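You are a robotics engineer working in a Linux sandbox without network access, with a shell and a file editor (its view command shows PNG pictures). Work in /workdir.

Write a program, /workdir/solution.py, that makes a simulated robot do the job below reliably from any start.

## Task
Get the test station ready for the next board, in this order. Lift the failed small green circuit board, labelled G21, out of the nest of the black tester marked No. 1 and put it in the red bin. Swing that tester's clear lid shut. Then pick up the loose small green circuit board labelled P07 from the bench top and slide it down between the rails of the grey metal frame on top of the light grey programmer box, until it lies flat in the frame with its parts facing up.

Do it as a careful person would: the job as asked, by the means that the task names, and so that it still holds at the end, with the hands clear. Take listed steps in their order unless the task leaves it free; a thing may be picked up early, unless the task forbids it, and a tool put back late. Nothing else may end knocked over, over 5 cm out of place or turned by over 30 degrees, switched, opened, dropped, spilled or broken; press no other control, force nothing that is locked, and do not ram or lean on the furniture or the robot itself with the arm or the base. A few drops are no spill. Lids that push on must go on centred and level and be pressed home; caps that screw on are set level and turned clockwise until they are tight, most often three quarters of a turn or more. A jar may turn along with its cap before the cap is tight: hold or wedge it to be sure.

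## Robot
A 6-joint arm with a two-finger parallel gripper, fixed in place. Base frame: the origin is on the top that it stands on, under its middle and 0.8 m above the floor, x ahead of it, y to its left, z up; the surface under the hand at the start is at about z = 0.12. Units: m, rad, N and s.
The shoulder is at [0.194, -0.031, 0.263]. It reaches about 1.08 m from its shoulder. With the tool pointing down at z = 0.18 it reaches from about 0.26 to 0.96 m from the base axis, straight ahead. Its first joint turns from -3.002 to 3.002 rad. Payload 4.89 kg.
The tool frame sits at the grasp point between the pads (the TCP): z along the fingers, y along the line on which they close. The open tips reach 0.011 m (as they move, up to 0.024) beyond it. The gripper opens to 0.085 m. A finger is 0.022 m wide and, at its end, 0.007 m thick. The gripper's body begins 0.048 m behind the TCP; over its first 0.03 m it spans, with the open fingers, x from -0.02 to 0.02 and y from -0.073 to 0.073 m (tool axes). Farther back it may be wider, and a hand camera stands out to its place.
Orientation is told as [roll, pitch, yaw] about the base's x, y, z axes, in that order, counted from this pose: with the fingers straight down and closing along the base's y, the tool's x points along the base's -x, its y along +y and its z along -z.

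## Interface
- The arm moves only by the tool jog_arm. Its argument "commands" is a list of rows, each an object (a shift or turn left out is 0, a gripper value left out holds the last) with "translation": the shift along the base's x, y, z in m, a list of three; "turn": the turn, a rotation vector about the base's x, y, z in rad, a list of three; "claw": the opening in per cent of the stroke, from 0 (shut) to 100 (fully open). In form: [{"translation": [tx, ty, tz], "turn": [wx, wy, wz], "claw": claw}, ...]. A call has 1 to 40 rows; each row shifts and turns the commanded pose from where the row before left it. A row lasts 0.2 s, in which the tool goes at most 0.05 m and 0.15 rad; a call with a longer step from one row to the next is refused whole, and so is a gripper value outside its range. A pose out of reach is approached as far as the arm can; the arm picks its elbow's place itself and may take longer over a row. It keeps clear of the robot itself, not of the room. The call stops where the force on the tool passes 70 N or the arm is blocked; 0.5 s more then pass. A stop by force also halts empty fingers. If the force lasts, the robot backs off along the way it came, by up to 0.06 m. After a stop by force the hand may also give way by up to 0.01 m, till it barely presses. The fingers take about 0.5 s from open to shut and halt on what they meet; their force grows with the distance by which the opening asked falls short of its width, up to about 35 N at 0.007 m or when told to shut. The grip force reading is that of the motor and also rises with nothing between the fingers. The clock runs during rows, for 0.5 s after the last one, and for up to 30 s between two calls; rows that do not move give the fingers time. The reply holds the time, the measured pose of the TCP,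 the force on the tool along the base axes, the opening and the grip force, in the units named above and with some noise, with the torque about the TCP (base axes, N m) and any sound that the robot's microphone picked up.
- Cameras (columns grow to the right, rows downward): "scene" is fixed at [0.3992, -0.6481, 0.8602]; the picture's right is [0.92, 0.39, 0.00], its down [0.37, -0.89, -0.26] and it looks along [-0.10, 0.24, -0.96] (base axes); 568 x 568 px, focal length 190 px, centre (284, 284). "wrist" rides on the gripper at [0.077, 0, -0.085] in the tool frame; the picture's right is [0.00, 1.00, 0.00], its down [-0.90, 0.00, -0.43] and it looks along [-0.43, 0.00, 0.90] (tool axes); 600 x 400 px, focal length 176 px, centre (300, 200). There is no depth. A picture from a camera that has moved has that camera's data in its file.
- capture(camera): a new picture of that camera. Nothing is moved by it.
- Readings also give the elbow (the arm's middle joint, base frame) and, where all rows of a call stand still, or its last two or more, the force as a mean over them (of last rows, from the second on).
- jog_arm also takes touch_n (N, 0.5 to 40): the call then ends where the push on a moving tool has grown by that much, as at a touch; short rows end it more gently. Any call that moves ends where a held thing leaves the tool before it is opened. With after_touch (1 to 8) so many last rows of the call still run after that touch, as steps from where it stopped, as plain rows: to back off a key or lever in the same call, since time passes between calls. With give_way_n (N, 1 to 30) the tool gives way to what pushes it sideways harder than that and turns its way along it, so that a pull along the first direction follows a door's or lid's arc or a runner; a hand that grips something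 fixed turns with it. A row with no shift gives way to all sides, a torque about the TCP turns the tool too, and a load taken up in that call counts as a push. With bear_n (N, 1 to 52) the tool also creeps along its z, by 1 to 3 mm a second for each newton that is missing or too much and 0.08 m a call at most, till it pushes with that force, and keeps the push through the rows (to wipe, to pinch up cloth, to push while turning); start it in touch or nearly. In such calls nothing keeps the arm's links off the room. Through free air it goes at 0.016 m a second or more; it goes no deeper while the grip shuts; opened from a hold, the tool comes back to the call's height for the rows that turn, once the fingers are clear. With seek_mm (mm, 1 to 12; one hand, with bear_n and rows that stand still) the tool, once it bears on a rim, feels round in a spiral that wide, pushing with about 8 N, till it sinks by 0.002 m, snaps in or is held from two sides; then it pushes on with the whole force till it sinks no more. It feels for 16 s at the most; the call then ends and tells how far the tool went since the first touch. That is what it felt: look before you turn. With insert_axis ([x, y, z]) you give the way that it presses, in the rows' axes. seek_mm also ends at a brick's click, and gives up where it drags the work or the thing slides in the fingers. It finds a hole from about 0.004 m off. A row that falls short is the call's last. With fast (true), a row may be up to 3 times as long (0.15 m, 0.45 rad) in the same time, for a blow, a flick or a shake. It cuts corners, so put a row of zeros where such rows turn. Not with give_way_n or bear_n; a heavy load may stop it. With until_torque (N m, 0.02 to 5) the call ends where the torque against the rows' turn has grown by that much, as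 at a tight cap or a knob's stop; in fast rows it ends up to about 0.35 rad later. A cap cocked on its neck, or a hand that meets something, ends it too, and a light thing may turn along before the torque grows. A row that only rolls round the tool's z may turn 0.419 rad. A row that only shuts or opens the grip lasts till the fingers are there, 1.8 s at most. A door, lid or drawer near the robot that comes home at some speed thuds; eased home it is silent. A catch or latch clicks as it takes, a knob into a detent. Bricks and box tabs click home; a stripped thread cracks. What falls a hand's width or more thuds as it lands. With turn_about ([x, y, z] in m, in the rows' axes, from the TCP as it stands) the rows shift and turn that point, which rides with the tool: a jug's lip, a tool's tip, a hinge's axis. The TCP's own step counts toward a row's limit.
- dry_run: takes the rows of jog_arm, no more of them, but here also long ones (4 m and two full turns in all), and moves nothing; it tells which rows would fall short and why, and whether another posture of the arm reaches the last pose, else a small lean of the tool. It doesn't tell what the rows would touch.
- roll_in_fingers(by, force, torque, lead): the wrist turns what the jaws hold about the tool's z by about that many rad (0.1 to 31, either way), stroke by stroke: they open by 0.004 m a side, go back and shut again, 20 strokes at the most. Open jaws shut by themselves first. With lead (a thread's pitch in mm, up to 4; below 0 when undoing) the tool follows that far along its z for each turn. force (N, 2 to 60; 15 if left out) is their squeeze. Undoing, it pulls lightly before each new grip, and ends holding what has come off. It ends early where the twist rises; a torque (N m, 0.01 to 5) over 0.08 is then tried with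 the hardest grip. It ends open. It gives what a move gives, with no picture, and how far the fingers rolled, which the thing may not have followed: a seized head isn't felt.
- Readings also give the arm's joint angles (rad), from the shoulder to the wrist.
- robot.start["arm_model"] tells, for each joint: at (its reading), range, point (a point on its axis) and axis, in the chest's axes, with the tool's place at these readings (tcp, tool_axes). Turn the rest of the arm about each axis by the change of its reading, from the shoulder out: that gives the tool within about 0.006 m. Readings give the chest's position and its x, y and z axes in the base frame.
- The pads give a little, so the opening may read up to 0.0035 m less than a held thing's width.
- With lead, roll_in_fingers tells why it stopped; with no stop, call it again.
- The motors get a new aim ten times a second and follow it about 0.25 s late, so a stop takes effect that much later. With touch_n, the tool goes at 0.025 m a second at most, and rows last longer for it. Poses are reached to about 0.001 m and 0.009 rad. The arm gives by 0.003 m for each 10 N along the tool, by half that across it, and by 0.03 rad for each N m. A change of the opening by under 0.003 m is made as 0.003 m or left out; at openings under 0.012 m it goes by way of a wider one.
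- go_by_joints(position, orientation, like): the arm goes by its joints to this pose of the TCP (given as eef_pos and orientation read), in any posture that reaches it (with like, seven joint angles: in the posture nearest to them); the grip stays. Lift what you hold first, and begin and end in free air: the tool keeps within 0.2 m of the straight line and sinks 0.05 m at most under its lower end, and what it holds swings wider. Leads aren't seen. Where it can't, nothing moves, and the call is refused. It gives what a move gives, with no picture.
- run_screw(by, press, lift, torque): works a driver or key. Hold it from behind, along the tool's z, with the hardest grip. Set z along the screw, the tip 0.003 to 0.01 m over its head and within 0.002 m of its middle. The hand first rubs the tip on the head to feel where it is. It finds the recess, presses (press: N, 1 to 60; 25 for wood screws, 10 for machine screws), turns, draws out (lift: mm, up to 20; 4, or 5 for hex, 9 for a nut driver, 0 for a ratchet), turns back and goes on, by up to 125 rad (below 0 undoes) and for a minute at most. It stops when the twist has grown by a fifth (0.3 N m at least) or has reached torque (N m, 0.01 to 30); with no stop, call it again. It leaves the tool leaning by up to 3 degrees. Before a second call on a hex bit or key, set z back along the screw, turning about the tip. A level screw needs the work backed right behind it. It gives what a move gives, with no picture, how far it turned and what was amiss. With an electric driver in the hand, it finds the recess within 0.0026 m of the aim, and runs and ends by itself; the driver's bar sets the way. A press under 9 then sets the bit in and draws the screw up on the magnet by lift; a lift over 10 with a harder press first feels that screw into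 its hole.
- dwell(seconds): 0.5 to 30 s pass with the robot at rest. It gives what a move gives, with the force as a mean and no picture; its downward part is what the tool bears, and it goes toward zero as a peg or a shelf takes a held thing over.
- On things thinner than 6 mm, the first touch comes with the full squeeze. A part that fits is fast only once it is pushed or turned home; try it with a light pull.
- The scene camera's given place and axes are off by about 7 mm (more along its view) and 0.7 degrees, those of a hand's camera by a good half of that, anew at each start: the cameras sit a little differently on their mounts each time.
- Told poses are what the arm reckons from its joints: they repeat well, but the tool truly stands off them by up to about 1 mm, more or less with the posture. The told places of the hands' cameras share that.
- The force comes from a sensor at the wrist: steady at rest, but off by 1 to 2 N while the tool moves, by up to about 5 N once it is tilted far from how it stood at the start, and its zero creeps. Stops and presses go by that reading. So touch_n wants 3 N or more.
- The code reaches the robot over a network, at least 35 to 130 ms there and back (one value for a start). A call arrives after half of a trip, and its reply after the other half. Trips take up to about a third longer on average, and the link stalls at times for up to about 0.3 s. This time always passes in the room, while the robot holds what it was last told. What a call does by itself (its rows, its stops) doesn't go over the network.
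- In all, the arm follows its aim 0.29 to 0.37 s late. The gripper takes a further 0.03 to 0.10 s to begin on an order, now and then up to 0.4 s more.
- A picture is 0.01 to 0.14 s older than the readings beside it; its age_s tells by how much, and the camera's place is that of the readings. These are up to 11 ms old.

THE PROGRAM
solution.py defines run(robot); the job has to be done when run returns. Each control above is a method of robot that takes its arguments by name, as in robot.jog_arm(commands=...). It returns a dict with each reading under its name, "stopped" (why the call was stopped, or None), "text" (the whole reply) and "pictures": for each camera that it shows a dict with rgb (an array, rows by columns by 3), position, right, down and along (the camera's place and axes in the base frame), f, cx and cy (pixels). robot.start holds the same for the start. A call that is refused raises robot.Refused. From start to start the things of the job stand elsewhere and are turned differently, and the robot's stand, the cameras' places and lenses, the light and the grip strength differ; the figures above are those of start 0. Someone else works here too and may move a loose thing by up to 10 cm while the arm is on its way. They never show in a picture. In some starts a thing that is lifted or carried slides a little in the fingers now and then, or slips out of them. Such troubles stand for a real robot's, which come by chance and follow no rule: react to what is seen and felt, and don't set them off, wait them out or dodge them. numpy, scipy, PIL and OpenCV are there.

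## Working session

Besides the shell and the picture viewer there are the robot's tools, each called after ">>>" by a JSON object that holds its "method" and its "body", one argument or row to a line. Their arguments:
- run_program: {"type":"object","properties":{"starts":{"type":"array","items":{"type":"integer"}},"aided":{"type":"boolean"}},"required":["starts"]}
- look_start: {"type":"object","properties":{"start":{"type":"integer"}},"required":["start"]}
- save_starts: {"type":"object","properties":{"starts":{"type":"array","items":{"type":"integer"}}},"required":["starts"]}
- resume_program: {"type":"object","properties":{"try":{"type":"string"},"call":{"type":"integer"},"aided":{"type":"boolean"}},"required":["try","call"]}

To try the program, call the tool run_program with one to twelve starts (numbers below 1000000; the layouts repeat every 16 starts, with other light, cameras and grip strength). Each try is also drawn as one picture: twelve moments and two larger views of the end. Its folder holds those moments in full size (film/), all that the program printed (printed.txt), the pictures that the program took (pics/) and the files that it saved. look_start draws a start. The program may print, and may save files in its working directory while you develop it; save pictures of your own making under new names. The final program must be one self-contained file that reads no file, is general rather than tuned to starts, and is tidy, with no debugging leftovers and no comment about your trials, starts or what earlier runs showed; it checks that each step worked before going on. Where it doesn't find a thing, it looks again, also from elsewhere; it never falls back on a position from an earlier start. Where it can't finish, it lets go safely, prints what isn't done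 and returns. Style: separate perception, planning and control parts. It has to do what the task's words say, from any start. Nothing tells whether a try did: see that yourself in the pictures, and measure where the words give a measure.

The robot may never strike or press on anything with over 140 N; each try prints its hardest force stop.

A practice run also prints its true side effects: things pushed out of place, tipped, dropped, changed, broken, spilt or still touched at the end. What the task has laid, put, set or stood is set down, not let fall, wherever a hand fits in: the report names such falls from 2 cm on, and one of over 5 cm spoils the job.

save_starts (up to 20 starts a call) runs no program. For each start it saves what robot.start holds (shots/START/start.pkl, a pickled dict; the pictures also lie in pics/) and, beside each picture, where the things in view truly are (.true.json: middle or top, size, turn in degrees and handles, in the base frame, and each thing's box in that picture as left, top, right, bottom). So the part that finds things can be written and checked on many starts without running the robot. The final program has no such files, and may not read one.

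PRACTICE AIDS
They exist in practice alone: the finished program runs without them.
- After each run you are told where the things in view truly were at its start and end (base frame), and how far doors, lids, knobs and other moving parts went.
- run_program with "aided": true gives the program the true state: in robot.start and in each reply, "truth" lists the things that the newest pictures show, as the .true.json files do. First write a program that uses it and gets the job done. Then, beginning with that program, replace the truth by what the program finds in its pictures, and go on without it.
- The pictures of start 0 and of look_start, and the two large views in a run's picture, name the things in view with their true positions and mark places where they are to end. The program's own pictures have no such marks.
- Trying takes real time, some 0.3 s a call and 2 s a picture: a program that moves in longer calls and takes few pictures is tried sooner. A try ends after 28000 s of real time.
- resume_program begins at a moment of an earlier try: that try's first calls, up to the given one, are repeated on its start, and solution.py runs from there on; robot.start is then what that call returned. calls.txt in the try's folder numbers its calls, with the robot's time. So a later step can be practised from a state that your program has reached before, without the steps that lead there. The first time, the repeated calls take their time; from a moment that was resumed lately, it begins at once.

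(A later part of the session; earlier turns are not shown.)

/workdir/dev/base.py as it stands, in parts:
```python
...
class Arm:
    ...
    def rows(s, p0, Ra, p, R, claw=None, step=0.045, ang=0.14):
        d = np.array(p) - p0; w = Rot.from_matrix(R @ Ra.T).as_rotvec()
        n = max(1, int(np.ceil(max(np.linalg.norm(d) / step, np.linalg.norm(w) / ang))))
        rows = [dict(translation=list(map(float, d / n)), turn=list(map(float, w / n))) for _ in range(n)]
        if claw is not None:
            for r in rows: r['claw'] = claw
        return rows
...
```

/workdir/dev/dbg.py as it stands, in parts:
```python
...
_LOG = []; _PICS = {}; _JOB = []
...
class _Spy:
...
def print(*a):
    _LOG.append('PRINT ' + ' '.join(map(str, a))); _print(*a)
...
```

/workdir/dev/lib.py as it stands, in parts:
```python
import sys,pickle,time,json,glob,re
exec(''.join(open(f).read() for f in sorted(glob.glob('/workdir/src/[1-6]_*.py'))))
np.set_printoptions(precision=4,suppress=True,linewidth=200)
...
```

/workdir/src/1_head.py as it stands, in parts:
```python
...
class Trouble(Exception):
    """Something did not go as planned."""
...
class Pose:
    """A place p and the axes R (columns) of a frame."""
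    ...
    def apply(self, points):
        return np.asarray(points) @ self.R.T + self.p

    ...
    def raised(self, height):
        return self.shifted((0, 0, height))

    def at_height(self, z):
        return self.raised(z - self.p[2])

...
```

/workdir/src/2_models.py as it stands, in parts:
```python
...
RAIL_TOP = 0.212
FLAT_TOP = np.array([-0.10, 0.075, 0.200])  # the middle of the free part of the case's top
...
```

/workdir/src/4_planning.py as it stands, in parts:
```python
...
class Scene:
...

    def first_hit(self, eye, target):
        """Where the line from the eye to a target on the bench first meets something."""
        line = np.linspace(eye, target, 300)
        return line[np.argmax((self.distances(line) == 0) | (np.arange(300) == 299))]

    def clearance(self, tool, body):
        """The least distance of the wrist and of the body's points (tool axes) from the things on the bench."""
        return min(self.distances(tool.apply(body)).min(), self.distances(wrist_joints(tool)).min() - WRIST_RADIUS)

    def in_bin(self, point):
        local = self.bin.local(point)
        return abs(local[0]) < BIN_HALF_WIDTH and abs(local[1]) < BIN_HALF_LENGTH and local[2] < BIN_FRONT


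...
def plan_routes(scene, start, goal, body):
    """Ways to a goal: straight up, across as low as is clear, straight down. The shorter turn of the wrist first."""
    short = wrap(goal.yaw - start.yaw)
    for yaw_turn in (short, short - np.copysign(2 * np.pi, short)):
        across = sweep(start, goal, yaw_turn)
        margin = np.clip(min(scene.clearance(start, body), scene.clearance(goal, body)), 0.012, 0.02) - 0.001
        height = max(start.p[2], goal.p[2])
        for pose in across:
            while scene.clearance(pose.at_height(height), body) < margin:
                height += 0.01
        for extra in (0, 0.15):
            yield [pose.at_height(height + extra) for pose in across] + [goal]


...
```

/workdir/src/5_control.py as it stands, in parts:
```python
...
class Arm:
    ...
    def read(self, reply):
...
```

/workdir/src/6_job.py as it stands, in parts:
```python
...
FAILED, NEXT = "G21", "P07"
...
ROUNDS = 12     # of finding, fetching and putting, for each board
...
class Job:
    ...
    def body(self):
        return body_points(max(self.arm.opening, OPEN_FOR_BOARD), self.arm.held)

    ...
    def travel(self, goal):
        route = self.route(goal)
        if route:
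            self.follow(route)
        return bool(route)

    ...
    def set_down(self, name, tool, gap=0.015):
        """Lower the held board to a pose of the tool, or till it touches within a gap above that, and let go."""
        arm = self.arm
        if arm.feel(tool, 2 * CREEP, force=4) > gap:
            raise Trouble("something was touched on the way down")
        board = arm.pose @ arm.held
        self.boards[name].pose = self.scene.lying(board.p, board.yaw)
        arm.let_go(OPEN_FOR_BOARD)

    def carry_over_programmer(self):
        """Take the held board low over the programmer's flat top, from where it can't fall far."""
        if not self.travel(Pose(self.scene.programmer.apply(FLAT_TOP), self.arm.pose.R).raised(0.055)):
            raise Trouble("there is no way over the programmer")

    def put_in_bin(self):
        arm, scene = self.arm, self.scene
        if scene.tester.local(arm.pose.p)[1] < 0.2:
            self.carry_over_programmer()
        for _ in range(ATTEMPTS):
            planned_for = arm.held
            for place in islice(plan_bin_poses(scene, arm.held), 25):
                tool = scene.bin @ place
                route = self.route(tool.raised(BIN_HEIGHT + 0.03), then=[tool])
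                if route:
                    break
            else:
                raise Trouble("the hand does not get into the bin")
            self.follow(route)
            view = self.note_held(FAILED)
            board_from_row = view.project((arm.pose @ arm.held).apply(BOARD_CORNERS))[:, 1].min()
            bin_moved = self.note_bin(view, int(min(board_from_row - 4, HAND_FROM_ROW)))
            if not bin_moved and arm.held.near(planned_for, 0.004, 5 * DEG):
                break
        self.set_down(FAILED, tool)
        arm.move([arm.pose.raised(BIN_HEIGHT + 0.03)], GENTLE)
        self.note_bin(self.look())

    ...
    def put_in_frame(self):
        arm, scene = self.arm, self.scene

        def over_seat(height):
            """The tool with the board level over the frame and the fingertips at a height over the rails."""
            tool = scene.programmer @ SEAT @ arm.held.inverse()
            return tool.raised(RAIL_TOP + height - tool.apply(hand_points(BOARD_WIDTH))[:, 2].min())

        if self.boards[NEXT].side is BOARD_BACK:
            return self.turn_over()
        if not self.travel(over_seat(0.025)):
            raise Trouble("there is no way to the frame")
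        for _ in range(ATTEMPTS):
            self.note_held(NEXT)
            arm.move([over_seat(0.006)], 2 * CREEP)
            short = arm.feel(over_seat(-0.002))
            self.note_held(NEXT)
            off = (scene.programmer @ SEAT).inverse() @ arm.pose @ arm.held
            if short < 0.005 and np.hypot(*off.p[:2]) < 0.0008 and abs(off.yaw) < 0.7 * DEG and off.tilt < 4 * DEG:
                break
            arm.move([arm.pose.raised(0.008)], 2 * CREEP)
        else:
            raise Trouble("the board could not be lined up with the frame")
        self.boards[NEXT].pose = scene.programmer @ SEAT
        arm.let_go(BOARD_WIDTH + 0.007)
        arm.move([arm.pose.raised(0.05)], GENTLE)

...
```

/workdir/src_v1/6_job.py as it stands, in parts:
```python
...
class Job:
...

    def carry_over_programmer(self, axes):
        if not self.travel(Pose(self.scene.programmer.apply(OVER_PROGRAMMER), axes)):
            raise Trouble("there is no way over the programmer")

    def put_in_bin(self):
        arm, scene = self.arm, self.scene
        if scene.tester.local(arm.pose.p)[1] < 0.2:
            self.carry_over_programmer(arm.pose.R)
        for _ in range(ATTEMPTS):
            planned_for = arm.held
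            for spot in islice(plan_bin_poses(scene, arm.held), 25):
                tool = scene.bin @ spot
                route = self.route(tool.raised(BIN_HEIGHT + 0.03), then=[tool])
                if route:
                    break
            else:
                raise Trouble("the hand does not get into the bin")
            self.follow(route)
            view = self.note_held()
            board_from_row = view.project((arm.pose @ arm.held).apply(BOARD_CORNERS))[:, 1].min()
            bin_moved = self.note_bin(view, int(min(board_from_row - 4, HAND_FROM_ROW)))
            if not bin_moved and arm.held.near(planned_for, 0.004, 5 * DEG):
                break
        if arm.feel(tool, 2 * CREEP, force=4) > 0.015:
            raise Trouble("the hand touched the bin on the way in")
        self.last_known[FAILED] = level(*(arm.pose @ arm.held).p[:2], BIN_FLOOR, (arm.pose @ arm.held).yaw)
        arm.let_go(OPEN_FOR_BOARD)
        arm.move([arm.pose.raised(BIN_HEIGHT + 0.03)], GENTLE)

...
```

>>> {"method": "run_program", "body": {
  "starts": [4,6,7,8,9,10],
  "aided": true
}}

```text
start 4: the program ran to its end; ended at 195 s after 134 calls; force stops 0; side effects: none; picture: runs/017_start4/film.png
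truly, at the start (base frame, m): circuit board middle [0.114, -0.728, 0.147], turned 180.0 degrees; reject bin middle [0.308, 0.097, 0.063], turned 86.0 degrees; far tester lid middle [0.3, -0.727, 0.202], turned to 128.0 degrees (shut 0.0, open 128.0); circuit board middle [0.37, -0.241, 0.005], turned 180.0 degrees; programmer nest top [0.251, -0.462, 0.204], turned -90.0 degrees
truly, at the end (base frame, m): circuit board middle [0.335, 0.071, 0.009], turned 179.0 degrees; reject bin middle [0.308, 0.097, 0.063], turned 86.0 degrees; far tester lid middle [0.134, -0.727, 0.169], turned to -0.0 degrees (shut 0.0, open 128.0); circuit board middle [0.252, -0.462, 0.209], turned -89.0 degrees; programmer nest top [0.251, -0.462, 0.204], turned -90.0 degrees; far tester probe nest middle [0.125, -0.716, 0.129], slid to -0.0 (shut 0.0, open 0.004); thing middle [0.43, -0.322, 0.028], turned 180.0 degrees; tray clamp pad middle [0.232, -0.901, 0.439], slid to -0.0 (shut 0.0, open 0.02)
truly, parts that move: far tester lid turns from 0 (shut) to 128 (open) degrees: 128 at the start, -0 to 128 on the way, -0 at the end; tray clamp pad slides from 0 (shut) to 20 (open) mm: -0 at the start, -0 to -0 on the way, -0 at the end; far tester probe nest slides from 0 (shut) to 4 (open) mm: -0 at the start, -0 to -0 on the way, -0 at the end; far tester power switch turns from 0 (shut) to 90 (open) degrees: 90 at the start, 90 to 90 on the way, 90 at the end; programmer power switch turns from 0 (shut) to 90 (open) degrees: 90 at the start, 90 to 90 on the way, 90 at the end; near tester lid turns from 0 (shut) to 128 (open) degrees: 128 at the start, 128 to 128 on the way, 128 at the end; near tester probe nest slides from 0 (shut) to 4 (open) mm: -0 at the start, -0 to -0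 on the way, -0 at the end; near tester power switch turns from 0 (shut) to 90 (open) degrees: 90 at the start, 90 to 90 on the way, 90 at the end
G21: the board slipped out of the fingers
P07: the board slipped out of the fingers
The job is done.

start 6: the program ran to its end; ended at 129 s after 89 calls; force stops 0; side effects: none; picture: runs/017_start6/film.png
truly, at the start (base frame, m): circuit board middle [0.114, -0.778, 0.147], turned 180.0 degrees; reject bin middle [0.484, -0.047, 0.063], turned 51.0 degrees; far tester lid middle [0.3, -0.777, 0.202], turned to 128.0 degrees (shut 0.0, open 128.0); circuit board middle [0.387, -0.236, 0.005], turned -96.0 degrees; programmer nest top [0.251, -0.512, 0.204], turned -90.0 degrees; programmer power switch middle [0.235, -0.316, 0.103], turned to 90.0 degrees (shut 0.0, open 90.0); thing middle [0.485, -0.372, 0.028], turned 180.0 degrees; thing middle [0.43, -0.372, 0.028], turned 180.0 degrees; thing middle [0.375, -0.372, 0.028], turned 180.0 degrees
truly, at the end (base frame, m): circuit board middle [0.48, -0.051, 0.009], turned -38.0 degrees; reject bin middle [0.484, -0.047, 0.063], turned 51.0 degrees; far tester lid middle [0.134, -0.777, 0.169], turned to -0.0 degrees (shut 0.0, open 128.0); circuit board middle [0.251, -0.512, 0.209], turned -90.0 degrees; programmer nest top [0.251, -0.512, 0.204], turned -90.0 degrees; programmer power switch middle [0.235, -0.316, 0.103], turned to 90.0 degrees (shut 0.0, open 90.0); far tester probe nest middle [0.125, -0.766, 0.129], slid to -0.0 (shut 0.0, open 0.004); thing middle [0.375, -0.372, 0.028], turned 180.0 degrees; thing middle [0.43, -0.372, 0.028], turned 180.0 degrees
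truly, parts that move: far tester lid turns from 0 (shut) to 128 (open) degrees: 128 at the start, -0 to 128 on the way, -0 at the end; programmer power switch turns from 0 (shut) to 90 (open) degrees: 90 at the start, 90 to 90 on the way, 90 at the end; far tester probe nest slides from 0 (shut) to 4 (open) mm: -0 at the start, -0 to 0.4 on the way, -0 at the end; turner jaw switch turns from 0 (shut) to 90 (open) degrees: 0 at the start, 0 to 0 on the way, 0 at the end; far tester power switch turns from 0 (shut) to 90 (open) degrees: 90 at the start, 90 to 90 on the way, 90 at the end; near tester lid turns from 0 (shut) to 128 (open) degrees: 128 at the start, 128 to 128 on the way, 128 at the end; far tester start button slides from 0 (shut) to 4 (open) mm: -0 at the start, -0 to -0 on the way, -0 at the end; far tester reset button slides from 0 (shut) to 4 (open) mm: -0 at the start, -0 to -0 on the way, -0 at the end
The job is done.

start 7: the program ran to its end; ended at 133 s after 93 calls; force stops 0; side effects: none; picture: runs/017_start7/film.png
truly, at the start (base frame, m): circuit board middle [0.114, -0.728, 0.147], turned 180.0 degrees; reject bin middle [0.455, 0.033, 0.063], turned -118.0 degrees; far tester lid middle [0.3, -0.727, 0.202], turned to 128.0 degrees (shut 0.0, open 128.0); circuit board middle [0.388, -0.19, 0.005], turned -157.0 degrees; programmer nest top [0.251, -0.462, 0.204], turned -90.0 degrees; far tester start button middle [-0.088, -0.772, 0.131], slid to -0.0 (shut 0.0, open 0.004); far tester power switch middle [-0.024, -0.763, 0.136], turned to 90.0 degrees (shut 0.0, open 90.0); far tester reset button middle [-0.088, -0.818, 0.131], slid to -0.0 (shut 0.0, open 0.004); tray clamp pad middle [0.232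, -0.901, 0.439], slid to -0.0 (shut 0.0, open 0.02); far tester probe nest middle [0.125, -0.716, 0.129], slid to -0.0 (shut 0.0, open 0.004); circuit board middle [0.163, -1.048, 0.442], turned 180.0 degrees; turner head middle [-0.275, -0.566, 0.154], turned to 0.0 degrees (shut 0.0, open 180.0); turner jaw middle [-0.292, -0.517, 0.155], slid to -0.0 (shut 0.0, open 0.009); circuit board middle [0.089, -1.152, 0.442], turned 180.0 degrees; air shut-off lever middle [0.062, -0.993, 0.084], turned to 0.0 degrees (shut 0.0, open 90.0); circuit board middle [0.237, -1.048, 0.442], turned -179.0 degrees
truly, at the end (base frame, m): circuit board middle [0.459, 0.038, 0.009], turned 152.0 degrees; reject bin middle [0.455, 0.033, 0.063], turned -118.0 degrees; far tester lid middle [0.133, -0.727, 0.169], turned to -0.0 degrees (shut 0.0, open 128.0); circuit board middle [0.251, -0.462, 0.209], turned -89.0 degrees; programmer nest top [0.251, -0.462, 0.204], turned -90.0 degrees; far tester probe nest middle [0.125, -0.716, 0.129], slid to -0.0 (shut 0.0, open 0.004); thing middle [0.43, -0.323, 0.028], turned 180.0 degrees; tray clamp pad middle [0.232, -0.901, 0.439], slid to -0.0 (shut 0.0, open 0.02)
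truly, parts that move: far tester lid turns from 0 (shut) to 128 (open) degrees: 128 at the start, -0 to 128 on the way, -0 at the end; far tester start button slides from 0 (shut) to 4 (open) mm: -0 at the start, -0 to -0 on the way, -0 at the end; far tester power switch turns from 0 (shut) to 90 (open) degrees: 90 at the start, 90 to 90 on the way, 90 at the end; far tester reset button slides from 0 (shut) to 4 (open) mm: -0 at the start, -0 to -0 on the way, -0 at the end; tray clamp pad slides from 0 (shut) to 20 (open) mm: -0 at the start, -0 to -0 on the way, -0 at the end; far tester probe nest slides from 0 (shut) to 4 (open) mm: -0 at the start, -0 to -0 on the way, -0 at the end; turner head turns from 0 (shut) to 180 (open) degrees: 0 at the start, 0 to 0 on the way, 0 at the end; turner jaw slides from 0 (shut) to 9 (open) mm: -0 at the start, -0 to -0 on the way, -0 at the end
The job is done.

start 8: the program ran to its end; ended at 219 s after 157 calls; force stops 0; side effects: none; picture: runs/017_start8/film.png
truly, at the start (base frame, m): circuit board middle [0.114, -0.728, 0.147], turned 180.0 degrees; reject bin middle [0.296, 0.084, 0.063], turned -179.0 degrees; far tester lid middle [0.3, -0.727, 0.202], turned to 128.0 degrees (shut 0.0, open 128.0); circuit board middle [0.366, -0.185, 0.005], turned 46.0 degrees; programmer nest top [0.251, -0.462, 0.204], turned -90.0 degrees
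truly, at the end (base frame, m): circuit board middle [0.294, 0.104, 0.009], turned -89.0 degrees; reject bin middle [0.296, 0.084, 0.063], turned -179.0 degrees; far tester lid middle [0.134, -0.727, 0.169], turned to -0.0 degrees (shut 0.0, open 128.0); circuit board middle [0.25, -0.461, 0.209], turned -90.0 degrees; programmer nest top [0.251, -0.462, 0.204], turned -90.0 degrees; far tester probe nest middle [0.125, -0.716, 0.129], slid to -0.0 (shut 0.0, open 0.004); thing middle [0.43, -0.322, 0.028], turned 180.0 degrees; tray clamp pad middle [0.232, -0.901, 0.439], slid to -0.0 (shut 0.0, open 0.02)
truly, parts that move: far tester lid turns from 0 (shut) to 128 (open) degrees: 128 at the start, -0 to 128 on the way, -0 at the end; tray clamp pad slides from 0 (shut) to 20 (open) mm: -0 at the start, -0 to -0 on the way, -0 at the end; far tester probe nest slides from 0 (shut) to 4 (open) mm: -0 at the start, -0 to -0 on the way, -0 at the end; programmer power switch turns from 0 (shut) to 90 (open) degrees: 90 at the start, 90 to 90 on the way, 90 at the end; far tester power switch turns from 0 (shut) to 90 (open) degrees: 90 at the start, 90 to 90 on the way, 90 at the end; near tester lid turns from 0 (shut) to 128 (open) degrees: 128 at the start, 128 to 128 on the way, 128 at the end; far tester start button slides from 0 (shut) to 4 (open) mm: -0 at the start, -0 to -0 on the way, -0 at the end; far tester reset button slides from 0 (shut) to 4 (open) mm: -0 at the start, -0 to -0 on the way, -0 at the end
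P07: the board slipped out of the fingers
P07: the board slipped out of the fingers
P07: the board slipped out of the fingers
The job is done.

start 9: the program ran to its end; ended at 133 s after 93 calls; force stops 0; side effects: none; picture: runs/017_start9/film.png
truly, at the start (base frame, m): circuit board middle [0.164, -0.728, 0.147], turned 180.0 degrees; reject bin middle [0.56, -0.029, 0.063], turned 89.0 degrees; far tester lid middle [0.35, -0.727, 0.202], turned to 128.0 degrees (shut 0.0, open 128.0); circuit board middle [0.432, -0.198, 0.005], turned 35.0 degrees; programmer nest top [0.301, -0.462, 0.204], turned -90.0 degrees; turner head middle [-0.225, -0.566, 0.154], turned to 0.0 degrees (shut 0.0, open 180.0); turner jaw middle [-0.242, -0.517, 0.155], slid to -0.0 (shut 0.0, open 0.009); far tester power switch middle [0.026, -0.763, 0.136], turned to 90.0 degrees (shut 0.0, open 90.0); far tester start button middle [-0.038, -0.772, 0.131], slid to -0.0 (shut 0.0, open 0.004); far tester reset button middle [-0.038, -0.818, 0.131], slid to -0.0 (shut 0.0, open 0.004); far tester probe nest middle [0.175, -0.716, 0.129], slid to -0.0 (shut 0.0, open 0.004)
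truly, at the end (base frame, m): circuit board middle [0.562, -0.035, 0.009], turned 0.0 degrees; reject bin middle [0.56, -0.029, 0.063], turned 89.0 degrees; far tester lid middle [0.183, -0.727, 0.169], turned to -0.0 degrees (shut 0.0, open 128.0); circuit board middle [0.301, -0.462, 0.209], turned -90.0 degrees; programmer nest top [0.301, -0.462, 0.204], turned -90.0 degrees; far tester probe nest middle [0.175, -0.716, 0.129], slid to -0.0 (shut 0.0, open 0.004); thing middle [0.48, -0.323, 0.028], turned 180.0 degrees; tray clamp pad middle [0.282, -0.901, 0.439], slid to -0.0 (shut 0.0, open 0.02)
truly, parts that move: far tester lid turns from 0 (shut) to 128 (open) degrees: 128 at the start, -0 to 128 on the way, -0 at the end; turner head turns from 0 (shut) to 180 (open) degrees: 0 at the start, 0 to 0 on the way, 0 at the end; turner jaw slides from 0 (shut) to 9 (open) mm: -0 at the start, -0 to -0 on the way, -0 at the end; far tester power switch turns from 0 (shut) to 90 (open) degrees: 90 at the start, 90 to 90 on the way, 90 at the end; far tester start button slides from 0 (shut) to 4 (open) mm: -0 at the start, -0 to -0 on the way, -0 at the end; far tester reset button slides from 0 (shut) to 4 (open) mm: -0 at the start, -0 to -0 on the way, -0 at the end; far tester probe nest slides from 0 (shut) to 4 (open) mm: -0 at the start, -0 to -0 on the way, -0 at the end; tray clamp pad slides from 0 (shut) to 20 (open) mm: -0 at the start, -0 to -0 on the way, -0 at the end
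The job is done.

start 10: the program ran to its end; ended at 136 s after 89 calls; force stops 0; side effects: none; picture: runs/017_start10/film.png
truly, at the start (base frame, m): circuit board middle [0.164, -0.728, 0.147], turned 180.0 degrees; reject bin middle [0.451, 0.055, 0.063], turned -92.0 degrees; far tester lid middle [0.35, -0.727, 0.202], turned to 128.0 degrees (shut 0.0, open 128.0); circuit board middle [0.44, -0.155, 0.005], turned 3.0 degrees; programmer nest top [0.301, -0.462, 0.204], turned -90.0 degrees
truly, at the end (base frame, m): circuit board middle [0.45, 0.061, 0.009], turned 178.0 degrees; reject bin middle [0.451, 0.055, 0.063], turned -92.0 degrees; far tester lid middle [0.183, -0.727, 0.169], turned to -0.0 degrees (shut 0.0, open 128.0); circuit board middle [0.301, -0.463, 0.209], turned -90.0 degrees; programmer nest top [0.301, -0.462, 0.204], turned -90.0 degrees; far tester probe nest middle [0.175, -0.716, 0.129], slid to -0.0 (shut 0.0, open 0.004); thing middle [0.48, -0.323, 0.028], turned 180.0 degrees; tray clamp pad middle [0.282, -0.901, 0.439], slid to -0.0 (shut 0.0, open 0.02)
truly, parts that move: far tester lid turns from 0 (shut) to 128 (open) degrees: 128 at the start, -0 to 128 on the way, -0 at the end; far tester probe nest slides from 0 (shut) to 4 (open) mm: -0 at the start, -0 to -0 on the way, -0 at the end; tray clamp pad slides from 0 (shut) to 20 (open) mm: -0 at the start, -0 to -0 on the way, -0 at the end; far tester power switch turns from 0 (shut) to 90 (open) degrees: 90 at the start, 90 to 90 on the way, 90 at the end; programmer power switch turns from 0 (shut) to 90 (open) degrees: 90 at the start, 90 to 90 on the way, 90 at the end; near tester lid turns from 0 (shut) to 128 (open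) degrees: 128 at the start, 128 to 128 on the way, 128 at the end; near tester probe nest slides from 0 (shut) to 4 (open) mm: -0 at the start, -0 to -0 on the way, -0 at the end; near tester power switch turns from 0 (shut) to 90 (open) degrees: 90 at the start, 90 to 90 on the way, 90 at the end
The job is done.
```

```bash
cd /workdir && for s in 4 8; do echo == $s; grep -n -A4 -B3 'left the tool' runs/017_start$s/log.txt | cut -c1-230; done; grep -c 'dry' runs/017_start*/log.txt; grep -h 'slide\|turn_over\|RAISED' runs/017_start*/log.txt
```

```text
== 4
45-sight_held_board(<0.1142 -0.7275 0.1717 yaw 179.4 tilt 0.0>) -> <0.1140 -0.7275 0.1719 yaw 179.5 tilt 0.0>
46-pick(G21) -> True
47-  #40 t=55.1 n=12 [0.1512, -0.3867, 0.2553] [0, -12, -90] F[-1.0, 0.3, -0.8] op 0.056 
48:  #42 t=59.7 n=26 [0.366, -0.0353, 0.255] [0, 3, 30] F[-0.1, 1.2, 0.4] op 0.0496 stopped in row 19: the held thing left the tool; the commanded pose is now the measured oneheard: thud
49-put_in_bin RAISED the board slipped out of the fingers
50-PRINT G21: the board slipped out of the fingers
51-  #43 t=60.8 n=1 [0.3659, -0.035, 0.2549] [0, 3, 30] F[-0.2, 0.8, -0.1] op 0.0612 
52-  #44 t=62.0 n=2 [0.3659, -0.0351, 0.2801] [0, 3, 30] F[0.1, 0.5, -0.2] op 0.0616 
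--
148-  #105 pic c [0.335, 0.071, 0.009] 179.0  r [0.308, 0.097, 0.063] 86.0  c [0.37, -0.241, 0.035] 180.0 
149-sight_held_board(<0.3698 -0.2406 0.0302 yaw 179.3 tilt 0.0>) -> <0.3696 -0.2401 0.0303 yaw 179.4 tilt 0.2>
150-pick(P07) -> True
151:  #107 t=161.5 n=19 [0.3698, -0.2251, 0.2123] [0, 0, -91] F[-0.4, -0.4, 0.0] op 0.0504 stopped in row 5: the held thing left the tool; the commanded pose is now the measured one
152-put_in_frame RAISED the board slipped out of the fingers
153-PRINT P07: the board slipped out of the fingers
154-  #108 t=162.7 n=1 [0.3698, -0.2251, 0.2121] [0, 0, -91] F[-0.3, -0.4, 0.0] op 0.0624 
155-  #109 t=164.2 n=4 [0.3696, -0.2247, 0.2804] [0, 0, -91] F[0.2, 0.4, 0.2] op 0.0624 
== 8
103-pick(P07) -> True
104-  #79 dry n=19 would fall short: row 2, 3, 4, 5, 6, 7, 8, 9, 10, 11, 12, 13, 14, 15, 16, 17, 18, 19 (row 2: joint 6 at its en
105-  #80 dry n=19 would fall short: row 2, 3, 4, 5, 6, 7, 8, 9, 10, 11, 12, 13, 14, 15, 16, 17, 18, 19 (row 2: joint 6 at its en
106:  #82 t=129.9 n=36 [0.3576, -0.2816, 0.2574] [0, 0, -155] F[0.3, 1.1, -0.2] op 0.0491 stopped in row 16: the held thing left the tool; the commanded pose is now the measured oneheard: thud
107-put_in_frame RAISED the board slipped out of the fingers
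108-PRINT P07: the board slipped out of the fingers
109-  #83 t=131.1 n=1 [0.3577, -0.2815, 0.2573] [0, 0, -155] F[0.4, 1.1, -0.3] op 0.0612 
110-  #84 t=132.2 n=2 [0.3577, -0.2812, 0.28] [0, 0, -155] F[-0.5, -0.4, -0.3] op 0.0612 
--
152-  #109 pic c [0.294, 0.104, 0.009] -89.0  r [0.296, 0.084, 0.063] -179.0  c [0.375, -0.225, 0.036] 104.0 
153-sight_held_board(<0.3742 -0.2240 0.0301 yaw 103.6 tilt 0.0>) -> <0.3741 -0.2242 0.0302 yaw 103.2 tilt 0.3>
154-pick(P07) -> True
155:  #111 t=165.0 n=28 [0.4013, -0.2174, 0.1687] [0, 0, -166] F[0.1, 0.8, -0.4] op 0.0488 stopped in row 4: the held thing left the tool; the commanded pose is now the measured one
156-put_in_frame RAISED the board slipped out of the fingers
157-PRINT P07: the board slipped out of the fingers
158-  #112 t=166.1 n=1 [0.4014, -0.2175, 0.1689] [0, 0, -166] F[-0.2, 0.6, -0.6] op 0.0608 
159-  #113 t=168.1 n=6 [0.4013, -0.2173, 0.2797] [0, 0, -166] F[0.1, 0.4, -0.5] op 0.0608 
--
184-  #128 pic c [0.294, 0.104, 0.009] -89.0  r [0.296, 0.084, 0.063] -179.0  c [0.378, -0.222, 0.035] 109.0 
185-sight_held_board(<0.3770 -0.2205 0.0298 yaw 108.7 tilt 0.1>) -> <0.3773 -0.2212 0.0299 yaw 108.5 tilt 0.2>
186-pick(P07) -> True
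187:  #130 t=185.8 n=28 [0.3932, -0.2159, 0.2292] [0, 0, -161] F[0.0, 0.7, -0.6] op 0.0504 stopped in row 6: the held thing left the tool; the commanded pose is now the measured oneheard: thud
188-put_in_frame RAISED the board slipped out of the fingers
189-PRINT P07: the board slipped out of the fingers
190-  #131 t=187.0 n=1 [0.3932, -0.2159, 0.2292] [0, 0, -161] F[0.2, 0.6, -0.7] op 0.0624 
191-  #132 t=188.4 n=3 [0.3927, -0.2158, 0.2798] [0, 0, -161] F[0.4, 0.4, -0.4] op 0.0624 
runs/017_start10/log.txt:0
runs/017_start4/log.txt:4
runs/017_start6/log.txt:0
runs/017_start7/log.txt:0
runs/017_start8/log.txt:4
runs/017_start9/log.txt:0
put_in_bin RAISED the board slipped out of the fingers
put_in_frame RAISED the board slipped out of the fingers
put_in_frame RAISED the board slipped out of the fingers
slide(P07, <itertools.islice object at 0x7f017750b6) -> None
put_in_frame RAISED the board slipped out of the fingers
put_in_frame RAISED the board slipped out of the fingers
```

```bash
cd /workdir && sed -n 108,215p runs/017_start8/log.txt | cut -c1-200 | sed 's/c \[0.294, 0.104, 0.009\] -89.0  r \[0.296, 0.084, 0.063\] -179.0//'; echo; sed -n 52,75p runs/017_start4/log.txt | cut -c1-200
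```

```text
PRINT P07: the board slipped out of the fingers
  #83 t=131.1 n=1 [0.3577, -0.2815, 0.2573] [0, 0, -155] F[0.4, 1.1, -0.3] op 0.0612 
  #84 t=132.2 n=2 [0.3577, -0.2812, 0.28] [0, 0, -155] F[-0.5, -0.4, -0.3] op 0.0612 
  #85 pic   c [0.351, -0.268, 0.005] 104.0 
sight_board(<0.3576 -0.2816 0.0000 yaw -0.0 tilt 0.0>, 0.0250) -> None
sight_board(<0.3474 -0.2677 0.0000 yaw 108.0 tilt 0.0>, 0.0250) -> <0.3491 -0.2676 -0.0000 yaw 103.7 tilt 0.0>
read_label(<0.3491 -0.2676 -0.0000 yaw 103.7 tilt 0.0>, [G21, P07]) -> P07
find_board(P07) -> F<0.3491 -0.2676 -0.0000 yaw 103.7 tilt 0.0>
seated(F<0.3491 -0.2676 -0.0000 yaw 103.7 tilt 0.0>) -> False
  #86 t=134.5 n=1 [0.3577, -0.2813, 0.2799] [0, 0, -155] F[0.0, -0.3, -0.3] op 0.0672 
pick(P07) -> False
  #87 t=136.4 n=1 [0.3577, -0.2812, 0.2799] [0, 0, -155] F[-0.3, -0.2, -0.3] op 0.0 
  #89 t=139.1 n=9 [0.3588, -0.2653, 0.2797] [0, 0, 149] F[0.1, 0.1, -0.6] op 0.0 
  #90 pic   c [0.351, -0.268, 0.005] 104.0 
find_bin(218, <0.2978 0.0838 0.0000 yaw -179.0 tilt 0.0>) -> <0.2978 0.0838 0.0000 yaw -179.0 tilt 0.0>
  #91 t=142.3 n=12 [0.3588, -0.2657, 0.0508] [0, 0, 149] F[-0.1, 0.4, 0.3] op 0.0 
  #92 t=145.0 n=10 [0.3588, -0.2657, 0.0286] [0, 0, 149] F[0.4, 0.3, 0.8] op 0.0 stopped in row 10: the force on the tool changed by as much as was asked; the commanded pose now lies on the row's line
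feel(<0.3588 -0.2652 0.0228 yaw 148.7 tilt 180.0>) -> 0.0058
  #93 t=147.8 n=10 [0.3837, -0.2226, 0.0287] [0, 0, 148] F[-0.7, -1.1, 3.0] op 0.0 
  #94 t=149.1 n=3 [0.3834, -0.2221, 0.0876] [0, 0, 149] F[-0.3, 0.6, -1.0] op 0.0 
slide(P07, <itertools.islice object at 0x7f017750b6) -> None
  #95 pic   c [0.375, -0.225, 0.005] 104.0 
sight_board(<0.3741 -0.2243 0.0000 yaw 103.7 tilt 0.0>, 0.0250) -> <0.3743 -0.2244 -0.0000 yaw 103.6 tilt 0.0>
read_label(<0.3743 -0.2244 -0.0000 yaw 103.6 tilt 0.0>, [G21, P07]) -> P07
find_board(P07) -> F<0.3743 -0.2244 -0.0000 yaw 103.6 tilt 0.0>
seated(F<0.3743 -0.2244 -0.0000 yaw 103.6 tilt 0.0>) -> False
  #96 t=150.8 n=1 [0.3835, -0.2222, 0.0876] [0, 0, 149] F[-0.2, 0.5, -0.9] op 0.0672 
  #98 t=153.1 n=7 [0.4021, -0.2175, 0.0877] [0, 0, -166] F[-0.4, 0.1, 0.3] op 0.0672 
  #99 pic   c [0.375, -0.225, 0.005] 104.0 
find_bin(218, <0.2978 0.0838 0.0000 yaw -179.0 tilt 0.0>) -> <0.2978 0.0838 0.0000 yaw -179.0 tilt 0.0>
  #100 t=154.2 n=1 [0.4015, -0.2183, 0.0805] [0, 0, -166] F[-0.1, 0.0, 0.7] op 0.0668 
  #101 pic   c [0.375, -0.225, 0.005] 104.0 
sight_board(<0.3743 -0.2244 0.0000 yaw 103.6 tilt 0.0>, 0.0150) -> <0.3742 -0.2243 0.0000 yaw 103.5 tilt 0.0>
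read_label(<0.3742 -0.2243 0.0000 yaw 103.5 tilt 0.0>, [G21, P07]) -> P07
  #102 t=155.8 n=3 [0.401, -0.2175, 0.0396] [0, 0, -166] F[-0.3, 0.2, 0.6] op 0.0668 
  #103 pic   c [0.375, -0.225, 0.005] 104.0 
sight_board(<0.3742 -0.2243 0.0000 yaw 103.5 tilt 0.0>, 0.0150) -> <0.3743 -0.2242 0.0000 yaw 103.6 tilt 0.0>
read_label(<0.3743 -0.2242 0.0000 yaw 103.6 tilt 0.0>, [G21, P07]) -> P07
  #104 t=157.1 n=1 [0.4019, -0.2175, 0.0319] [0, 0, -166] F[-0.3, 0.3, 0.1] op 0.0668 
  #105 t=159.1 n=6 [0.4018, -0.218, 0.017] [0, 0, -166] F[-0.1, 0.6, 1.2] op 0.0672 stopped in row 6: the force on the tool changed by as much as was asked; the commanded pose now lies on the row's li
feel(<0.4016 -0.2176 0.0142 yaw -166.4 tilt 180.0>) -> 0.0028
  #106 t=160.1 n=1 [0.4017, -0.2179, 0.02] [0, 0, -166] F[-0.4, 0.9, -0.5] op 0.0672 
  #107 t=161.3 n=1 [0.4017, -0.2179, 0.02] [0, 0, -166] F[-0.4, 0.6, -0.4] op 0.056 
  #108 t=163.1 n=5 [0.4016, -0.2177, 0.0501] [0, 0, -166] F[-0.7, 0.4, -0.9] op 0.056 
  #109 pic   c [0.375, -0.225, 0.036] 104.0 
sight_held_board(<0.3742 -0.2240 0.0301 yaw 103.6 tilt 0.0>) -> <0.3741 -0.2242 0.0302 yaw 103.2 tilt 0.3>
pick(P07) -> True
  #111 t=165.0 n=28 [0.4013, -0.2174, 0.1687] [0, 0, -166] F[0.1, 0.8, -0.4] op 0.0488 stopped in row 4: the held thing left the tool; the commanded pose is now the measured one
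put_in_frame RAISED the board slipped out of the fingers
PRINT P07: the board slipped out of the fingers
  #112 t=166.1 n=1 [0.4014, -0.2175, 0.1689] [0, 0, -166] F[-0.2, 0.6, -0.6] op 0.0608 
  #113 t=168.1 n=6 [0.4013, -0.2173, 0.2797] [0, 0, -166] F[0.1, 0.4, -0.5] op 0.0608 
  #114 pic   c [0.378, -0.221, 0.005] 109.0 
sight_board(<0.4013 -0.2174 0.0000 yaw -0.0 tilt 0.0>, 0.0250) -> None
sight_board(<0.3754 -0.2211 0.0000 yaw 108.0 tilt 0.0>, 0.0250) -> <0.3771 -0.2205 -0.0000 yaw 108.6 tilt 0.0>
read_label(<0.3771 -0.2205 -0.0000 yaw 108.6 tilt 0.0>, [G21, P07]) -> P07
find_board(P07) -> F<0.3771 -0.2205 -0.0000 yaw 108.6 tilt 0.0>
seated(F<0.3771 -0.2205 -0.0000 yaw 108.6 tilt 0.0>) -> False
  #115 t=170.3 n=1 [0.4013, -0.2174, 0.2796] [0, 0, -166] F[0.0, 0.5, -0.3] op 0.0668 
  #117 t=171.6 n=2 [0.392, -0.2157, 0.2795] [0, 0, -161] F[0.6, 0.3, 0.1] op 0.0668 
  #118 pic   c [0.378, -0.221, 0.005] 109.0 
find_bin(218, <0.2978 0.0838 0.0000 yaw -179.0 tilt 0.0>) -> <0.2978 0.0838 0.0000 yaw -179.0 tilt 0.0>
  #119 t=174.5 n=10 [0.3918, -0.2154, 0.0802] [0, 0, -161] F[-0.1, 0.5, 0.3] op 0.0668 
  #120 pic   c [0.378, -0.221, 0.005] 109.0 
sight_board(<0.3771 -0.2205 0.0000 yaw 108.6 tilt 0.0>, 0.0150) -> <0.3772 -0.2206 0.0000 yaw 108.8 tilt 0.0>
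read_label(<0.3772 -0.2206 0.0000 yaw 108.8 tilt 0.0>, [G21, P07]) -> P07
  #121 t=176.2 n=3 [0.393, -0.2155, 0.0396] [0, 0, -161] F[-0.7, 0.5, 0.5] op 0.0668 
  #122 pic   c [0.378, -0.221, 0.005] 109.0 
sight_board(<0.3772 -0.2206 0.0000 yaw 108.8 tilt 0.0>, 0.0150) -> <0.3775 -0.2208 -0.0000 yaw 108.7 tilt 0.0>
read_label(<0.3775 -0.2208 -0.0000 yaw 108.7 tilt 0.0>, [G21, P07]) -> P07
  #123 t=177.5 n=1 [0.3918, -0.2152, 0.0318] [0, 0, -161] F[0.2, 0.0, 0.2] op 0.0668 
  #124 t=179.6 n=6 [0.3932, -0.2159, 0.0173] [0, 0, -161] F[0.0, 0.4, 1.0] op 0.0668 stopped in row 6: the force on the tool changed by as much as was asked; the commanded pose now lies on the row's l
feel(<0.3927 -0.2157 0.0142 yaw -161.3 tilt 180.0>) -> 0.0031
  #125 t=180.5 n=1 [0.3934, -0.2163, 0.0202] [0, 0, -161] F[0.0, 0.2, -0.2] op 0.0668 
  #126 t=181.7 n=1 [0.3934, -0.2163, 0.0203] [0, 0, -161] F[-0.2, 0.1, 0.2] op 0.056 
  #127 t=183.5 n=5 [0.3929, -0.216, 0.0501] [0, 0, -161] F[-0.2, 0.4, -0.8] op 0.056 
  #128 pic   c [0.378, -0.222, 0.035] 109.0 
sight_held_board(<0.3770 -0.2205 0.0298 yaw 108.7 tilt 0.1>) -> <0.3773 -0.2212 0.0299 yaw 108.5 tilt 0.2>
pick(P07) -> True
  #130 t=185.8 n=28 [0.3932, -0.2159, 0.2292] [0, 0, -161] F[0.0, 0.7, -0.6] op 0.0504 stopped in row 6: the held thing left the tool; the commanded pose is now the measured oneheard: thud
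put_in_frame RAISED the board slipped out of the fingers
PRINT P07: the board slipped out of the fingers
  #131 t=187.0 n=1 [0.3932, -0.2159, 0.2292] [0, 0, -161] F[0.2, 0.6, -0.7] op 0.0624 
  #132 t=188.4 n=3 [0.3927, -0.2158, 0.2798] [0, 0, -161] F[0.4, 0.4, -0.4] op 0.0624 
  #133 pic   c [0.404, -0.206, 0.005] 128.0 
sight_board(<0.3932 -0.2159 0.0000 yaw -0.0 tilt 0.0>, 0.0250) -> None
sight_board(<0.4032 -0.2065 0.0000 yaw 126.0 tilt 0.0>, 0.0250) -> <0.4020 -0.2064 -0.0000 yaw 128.1 tilt 0.0>
read_label(<0.4020 -0.2064 -0.0000 yaw 128.1 tilt 0.0>, [G21, P07]) -> P07
find_board(P07) -> F<0.4020 -0.2064 -0.0000 yaw 128.1 tilt 0.0>
seated(F<0.4020 -0.2064 -0.0000 yaw 128.1 tilt 0.0>) -> False
  #134 t=190.7 n=1 [0.3928, -0.2159, 0.2797] [0, 0, -161] F[0.2, 0.6, -0.2] op 0.0672 
  #136 t=192.4 n=4 [0.4146, -0.1962, 0.2798] [0, 0, -142] F[-0.1, 0.2, -0.3] op 0.0672 
  #137 pic   c [0.404, -0.206, 0.005] 128.0 
find_bin(218, <0.2978 0.0838 0.0000 yaw -179.0 tilt 0.0>) -> <0.2978 0.0838 0.0000 yaw -179.0 tilt 0.0>
  #138 t=195.3 n=10 [0.4151, -0.1965, 0.0798] [0, 0, -142] F[-0.2, 0.5, 0.1] op 0.0672 
  #139 pic   c [0.404, -0.206, 0.005] 128.0 
sight_board(<0.4020 -0.2064 0.0000 yaw 128.1 tilt 0.0>, 0.0150) -> <0.4030 -0.2061 0.0000 yaw 128.1 tilt 0.0>
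read_label(<0.4030 -0.2061 0.0000 yaw 128.1 tilt 0.0>, [G21, P07]) -> P07
  #140 t=196.8 n=2 [0.4151, -0.1964, 0.0403] [0, 0, -142] F[0.0, 0.4, 0.1] op 0.0672 
  #141 pic   c [0.404, -0.206, 0.005] 128.0 
sight_board(<0.4030 -0.2061 0.0000 yaw 128.1 tilt 0.0>, 0.0150) -> <0.4030 -0.2060 0.0000 yaw 128.0 tilt 0.0>
read_label(<0.4030 -0.2060 0.0000 yaw 128.0 tilt 0.0>, [G21, P07]) -> P07
  #142 t=198.1 n=1 [0.4157, -0.1956, 0.0321] [0, 0, -142] F[-0.1, 0.3, 0.4] op 0.0672 
  #143 t=200.1 n=6 [0.4161, -0.1969, 0.0168] [0, 0, -142] F[0.2, 0.7, 1.4] op 0.0676 stopped in row 6: the force on the tool changed by as much as was asked; the commanded pose now lies on the row's l
feel(<0.4156 -0.1962 0.0142 yaw -142.0 tilt 180.0>) -> 0.0027
  #144 t=201.1 n=1 [0.416, -0.1967, 0.02] [0, 0, -142] F[0.0, 0.4, -0.3] op 0.0672 
  #145 t=202.3 n=1 [0.416, -0.1967, 0.0201] [0, 0, -142] F[0.5, 0.5, -0.4] op 0.056 
  #146 t=204.1 n=5 [0.4159, -0.1966, 0.0497] [0, 0, -142] F[0.2, 0.0, -0.8] op 0.056 

  #44 t=62.0 n=2 [0.3659, -0.0351, 0.2801] [0, 3, 30] F[0.1, 0.5, -0.2] op 0.0616 
  #45 pic c [0.383, -0.072, 0.005] -70.0  r [0.308, 0.097, 0.063] 86.0  c [0.37, -0.241, 0.005] 180.0 
sight_board(<0.3660 -0.0353 0.0000 yaw -0.0 tilt 0.0>, 0.0250) -> None
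sight_board(<0.3850 -0.0723 0.0000 yaw -72.0 tilt 0.0>, 0.0250) -> <0.3839 -0.0723 -0.0000 yaw -70.9 tilt 0.0>
read_label(<0.3839 -0.0723 -0.0000 yaw -70.9 tilt 0.0>, [G21, P07]) -> P07
sight_board(<0.3700 -0.2433 0.0000 yaw 180.0 tilt 0.0>, 0.0250) -> <0.3703 -0.2415 0.0000 yaw 179.5 tilt 0.0>
read_label(<0.3703 -0.2415 0.0000 yaw 179.5 tilt 0.0>, [G21, P07]) -> P07
sight_board(<0.2380 -0.0783 0.0000 yaw 99.0 tilt 0.0>, 0.0250) -> None
sight_board(<0.3730 -0.0393 0.0000 yaw -27.0 tilt 0.0>, 0.0250) -> None
sight_board(<0.0910 0.0027 0.0000 yaw -45.0 tilt 0.0>, 0.0250) -> None
sight_board(<0.4930 -0.3303 0.0600 yaw 171.0 tilt 0.0>, 0.0250) -> None
  #47 t=65.3 n=4 [0.4102, -0.0096, 0.2598] [0, 0, 30] F[-1.4, 0.8, -0.2] op 0.0612 
  #48 pic c [0.383, -0.072, 0.005] -70.0  r [0.308, 0.097, 0.063] 86.0  c [0.37, -0.241, 0.005] 180.0 
sight_board(<0.3660 -0.0353 0.0000 yaw -0.0 tilt 0.0>, 0.0250) -> None
sight_board(<0.3840 -0.0705 0.0000 yaw -72.0 tilt 0.0>, 0.0250) -> <0.3830 -0.0714 -0.0000 yaw -70.9 tilt 0.0>
read_label(<0.3830 -0.0714 -0.0000 yaw -70.9 tilt 0.0>, [G21, P07]) -> G21
find_board(G21) -> F<0.3830 -0.0714 -0.0000 yaw -70.9 tilt 0.0>
  #49 t=67.5 n=1 [0.4101, -0.0096, 0.2598] [0, 0, 30] F[-1.4, 0.9, -0.2] op 0.0672 
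  #50 dry n=26 would fall short: row 17, 18, 19, 20, 21, 22, 23, 24, 25, 26 (row 17: joint 6 at its end (1 is at the shoulder
  #51 dry n=26 would fall short: row 17, 18, 19, 20, 21, 22, 23, 24, 25, 26 (row 17: joint 6 at its end (1 is at the shoulder
  #53 t=74.0 n=27 [0.3714, -0.0756, 0.2598] [0, -12, -161] F[0.1, 0.6, -0.8] op 0.0672 
  #54 pic c [0.383, -0.072, 0.005] -70.0  r [0.308, 0.097, 0.063] 86.0  c [0.37, -0.241, 0.005] 180.0 
find_bin(218, <0.3084 0.0976 0.0000 yaw 85.7 tilt 0.0>) -> <0.3084 0.0976 0.0000 yaw 85.7 tilt 0.0>
  #55 t=76.7 n=9 [0.3716, -0.0761, 0.0825] [0, -12, -161] F[0.3, 0.5, -0.7] op 0.0672 
```

```bash
cd /workdir && cat > dev/ed.py <<'E'
def sub(p,*pairs):
    s=open(p).read()
    for a,b in pairs:
        assert s.count(a)==1,(p,a,s.count(a))
        s=s.replace(a,b)
    open(p,'w').write(s)
def between(p,a,b,new):
    s=open(p).read(); i=s.index(a); j=s.index(b,i) if b else len(s)
    open(p,'w').write(s[:i]+new+s[j:])
H,M,P,PL,C,J=['/workdir/src/'+f for f in '1_head.py 2_models.py 3_perception.py 4_planning.py 5_control.py 6_job.py'.split()]
E
python - <<'E'
exec(open('dev/ed.py').read())
between(J,'    def carry_over_programmer(','    def put_in_bin(','''    def carry_over_programmer(self, axes):
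        """Take the held board low over the programmer's flat top, so that it is never over the gaps beside it."""
        over = Pose(self.scene.programmer.apply(FLAT_TOP + (0.04, 0, 0)), axes)
        if not self.travel(self.scene.lowest_clear(over, self.body(), 0.025)):
            raise Trouble("there is no way over the programmer")

    def turn_low(self, axes):
        """Turn the tool where it is, as low as there is room for."""
        self.travel(self.scene.lowest_clear(Pose(self.arm.pose.p, axes), self.body(), 0.02))

''')
sub(J,("            self.carry_over_programmer()\n","            self.carry_over_programmer(arm.pose.R)\n"),
 ('''        if not self.travel(over_seat(0.025)):''','''        if arm.pose.p[2] < RAIL_TOP:
            self.turn_low(over_seat(0).R)
            self.carry_over_programmer(over_seat(0).R)
        if not self.travel(over_seat(0.025)):'''),
 ('''        arm = self.arm
        for tool in plan_topples''','''        arm = self.arm
        self.carry_over_programmer(arm.pose.R)
        for tool in plan_topples'''))
sub(PL,('''    def in_bin(self''','''    def lowest_clear(self, tool, body, margin):
        """The pose of the tool, raised till the body keeps a margin from the things on the bench."""
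        while self.clearance(tool, body) < margin:
            tool = tool.raised(0.005)
        return tool

    def in_bin(self'''),
 ('''            while scene.clearance(pose.at_height(height), body) < margin:
                height += 0.01
''','''            height = scene.lowest_clear(pose.at_height(height), body, margin).p[2]
'''))
between(PL,'    def first_hit(','    def clearance(','')
E
cat > dev/stress.py <<'E'
import random as _rnd
_DROPS = {FAILED: 3, NEXT: 7}; _HAZ = 0.045; ROUNDS = 45
_spy_get = _Spy.__getattr__
def _stress(s, name):
    g = _spy_get(s, name)
    if name != 'jog_arm': return g
    def h(**k):
        j = _JOB[0]; who = NEXT if j.scene.lid_shut else FAILED; rows = k['commands']
        if not hasattr(s, 'rng') or callable(s.rng): s.rng = _rnd.Random(repr(s.start['pictures']['wrist']['position']) + repr(_time.time()))
        if j.arm.held and _DROPS[who] and 'translation' in rows[0] and 'touch_n' not in k:
            size = [np.linalg.norm(r['translation']) for r in rows]
            for i in range(len(rows)):
                if s.rng.random() < (_HAZ * 1.5 if size[i] > 0.015 else _HAZ / 5):
                    _DROPS[who] -= 1
                    k['commands'] = rows[:i] + [dict(rows[i], claw=76)] + rows[i + 1:i + 3] + [dict(claw=76)] * (len(rows) < 38)
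                    _LOG.append(f'DROP {who} row {i} of {len(rows)}'); break
        return g(**k)
    return h
_Spy.__getattr__ = lambda s, name: _stress(s, name) if name != 'rng' else (lambda: 0)
_print = lambda *a: ('slipped' in str(a[0])) or __import__('builtins').print(*a)
E
./mk.sh dev/stress.py && echo ok
```

```text
ok
```

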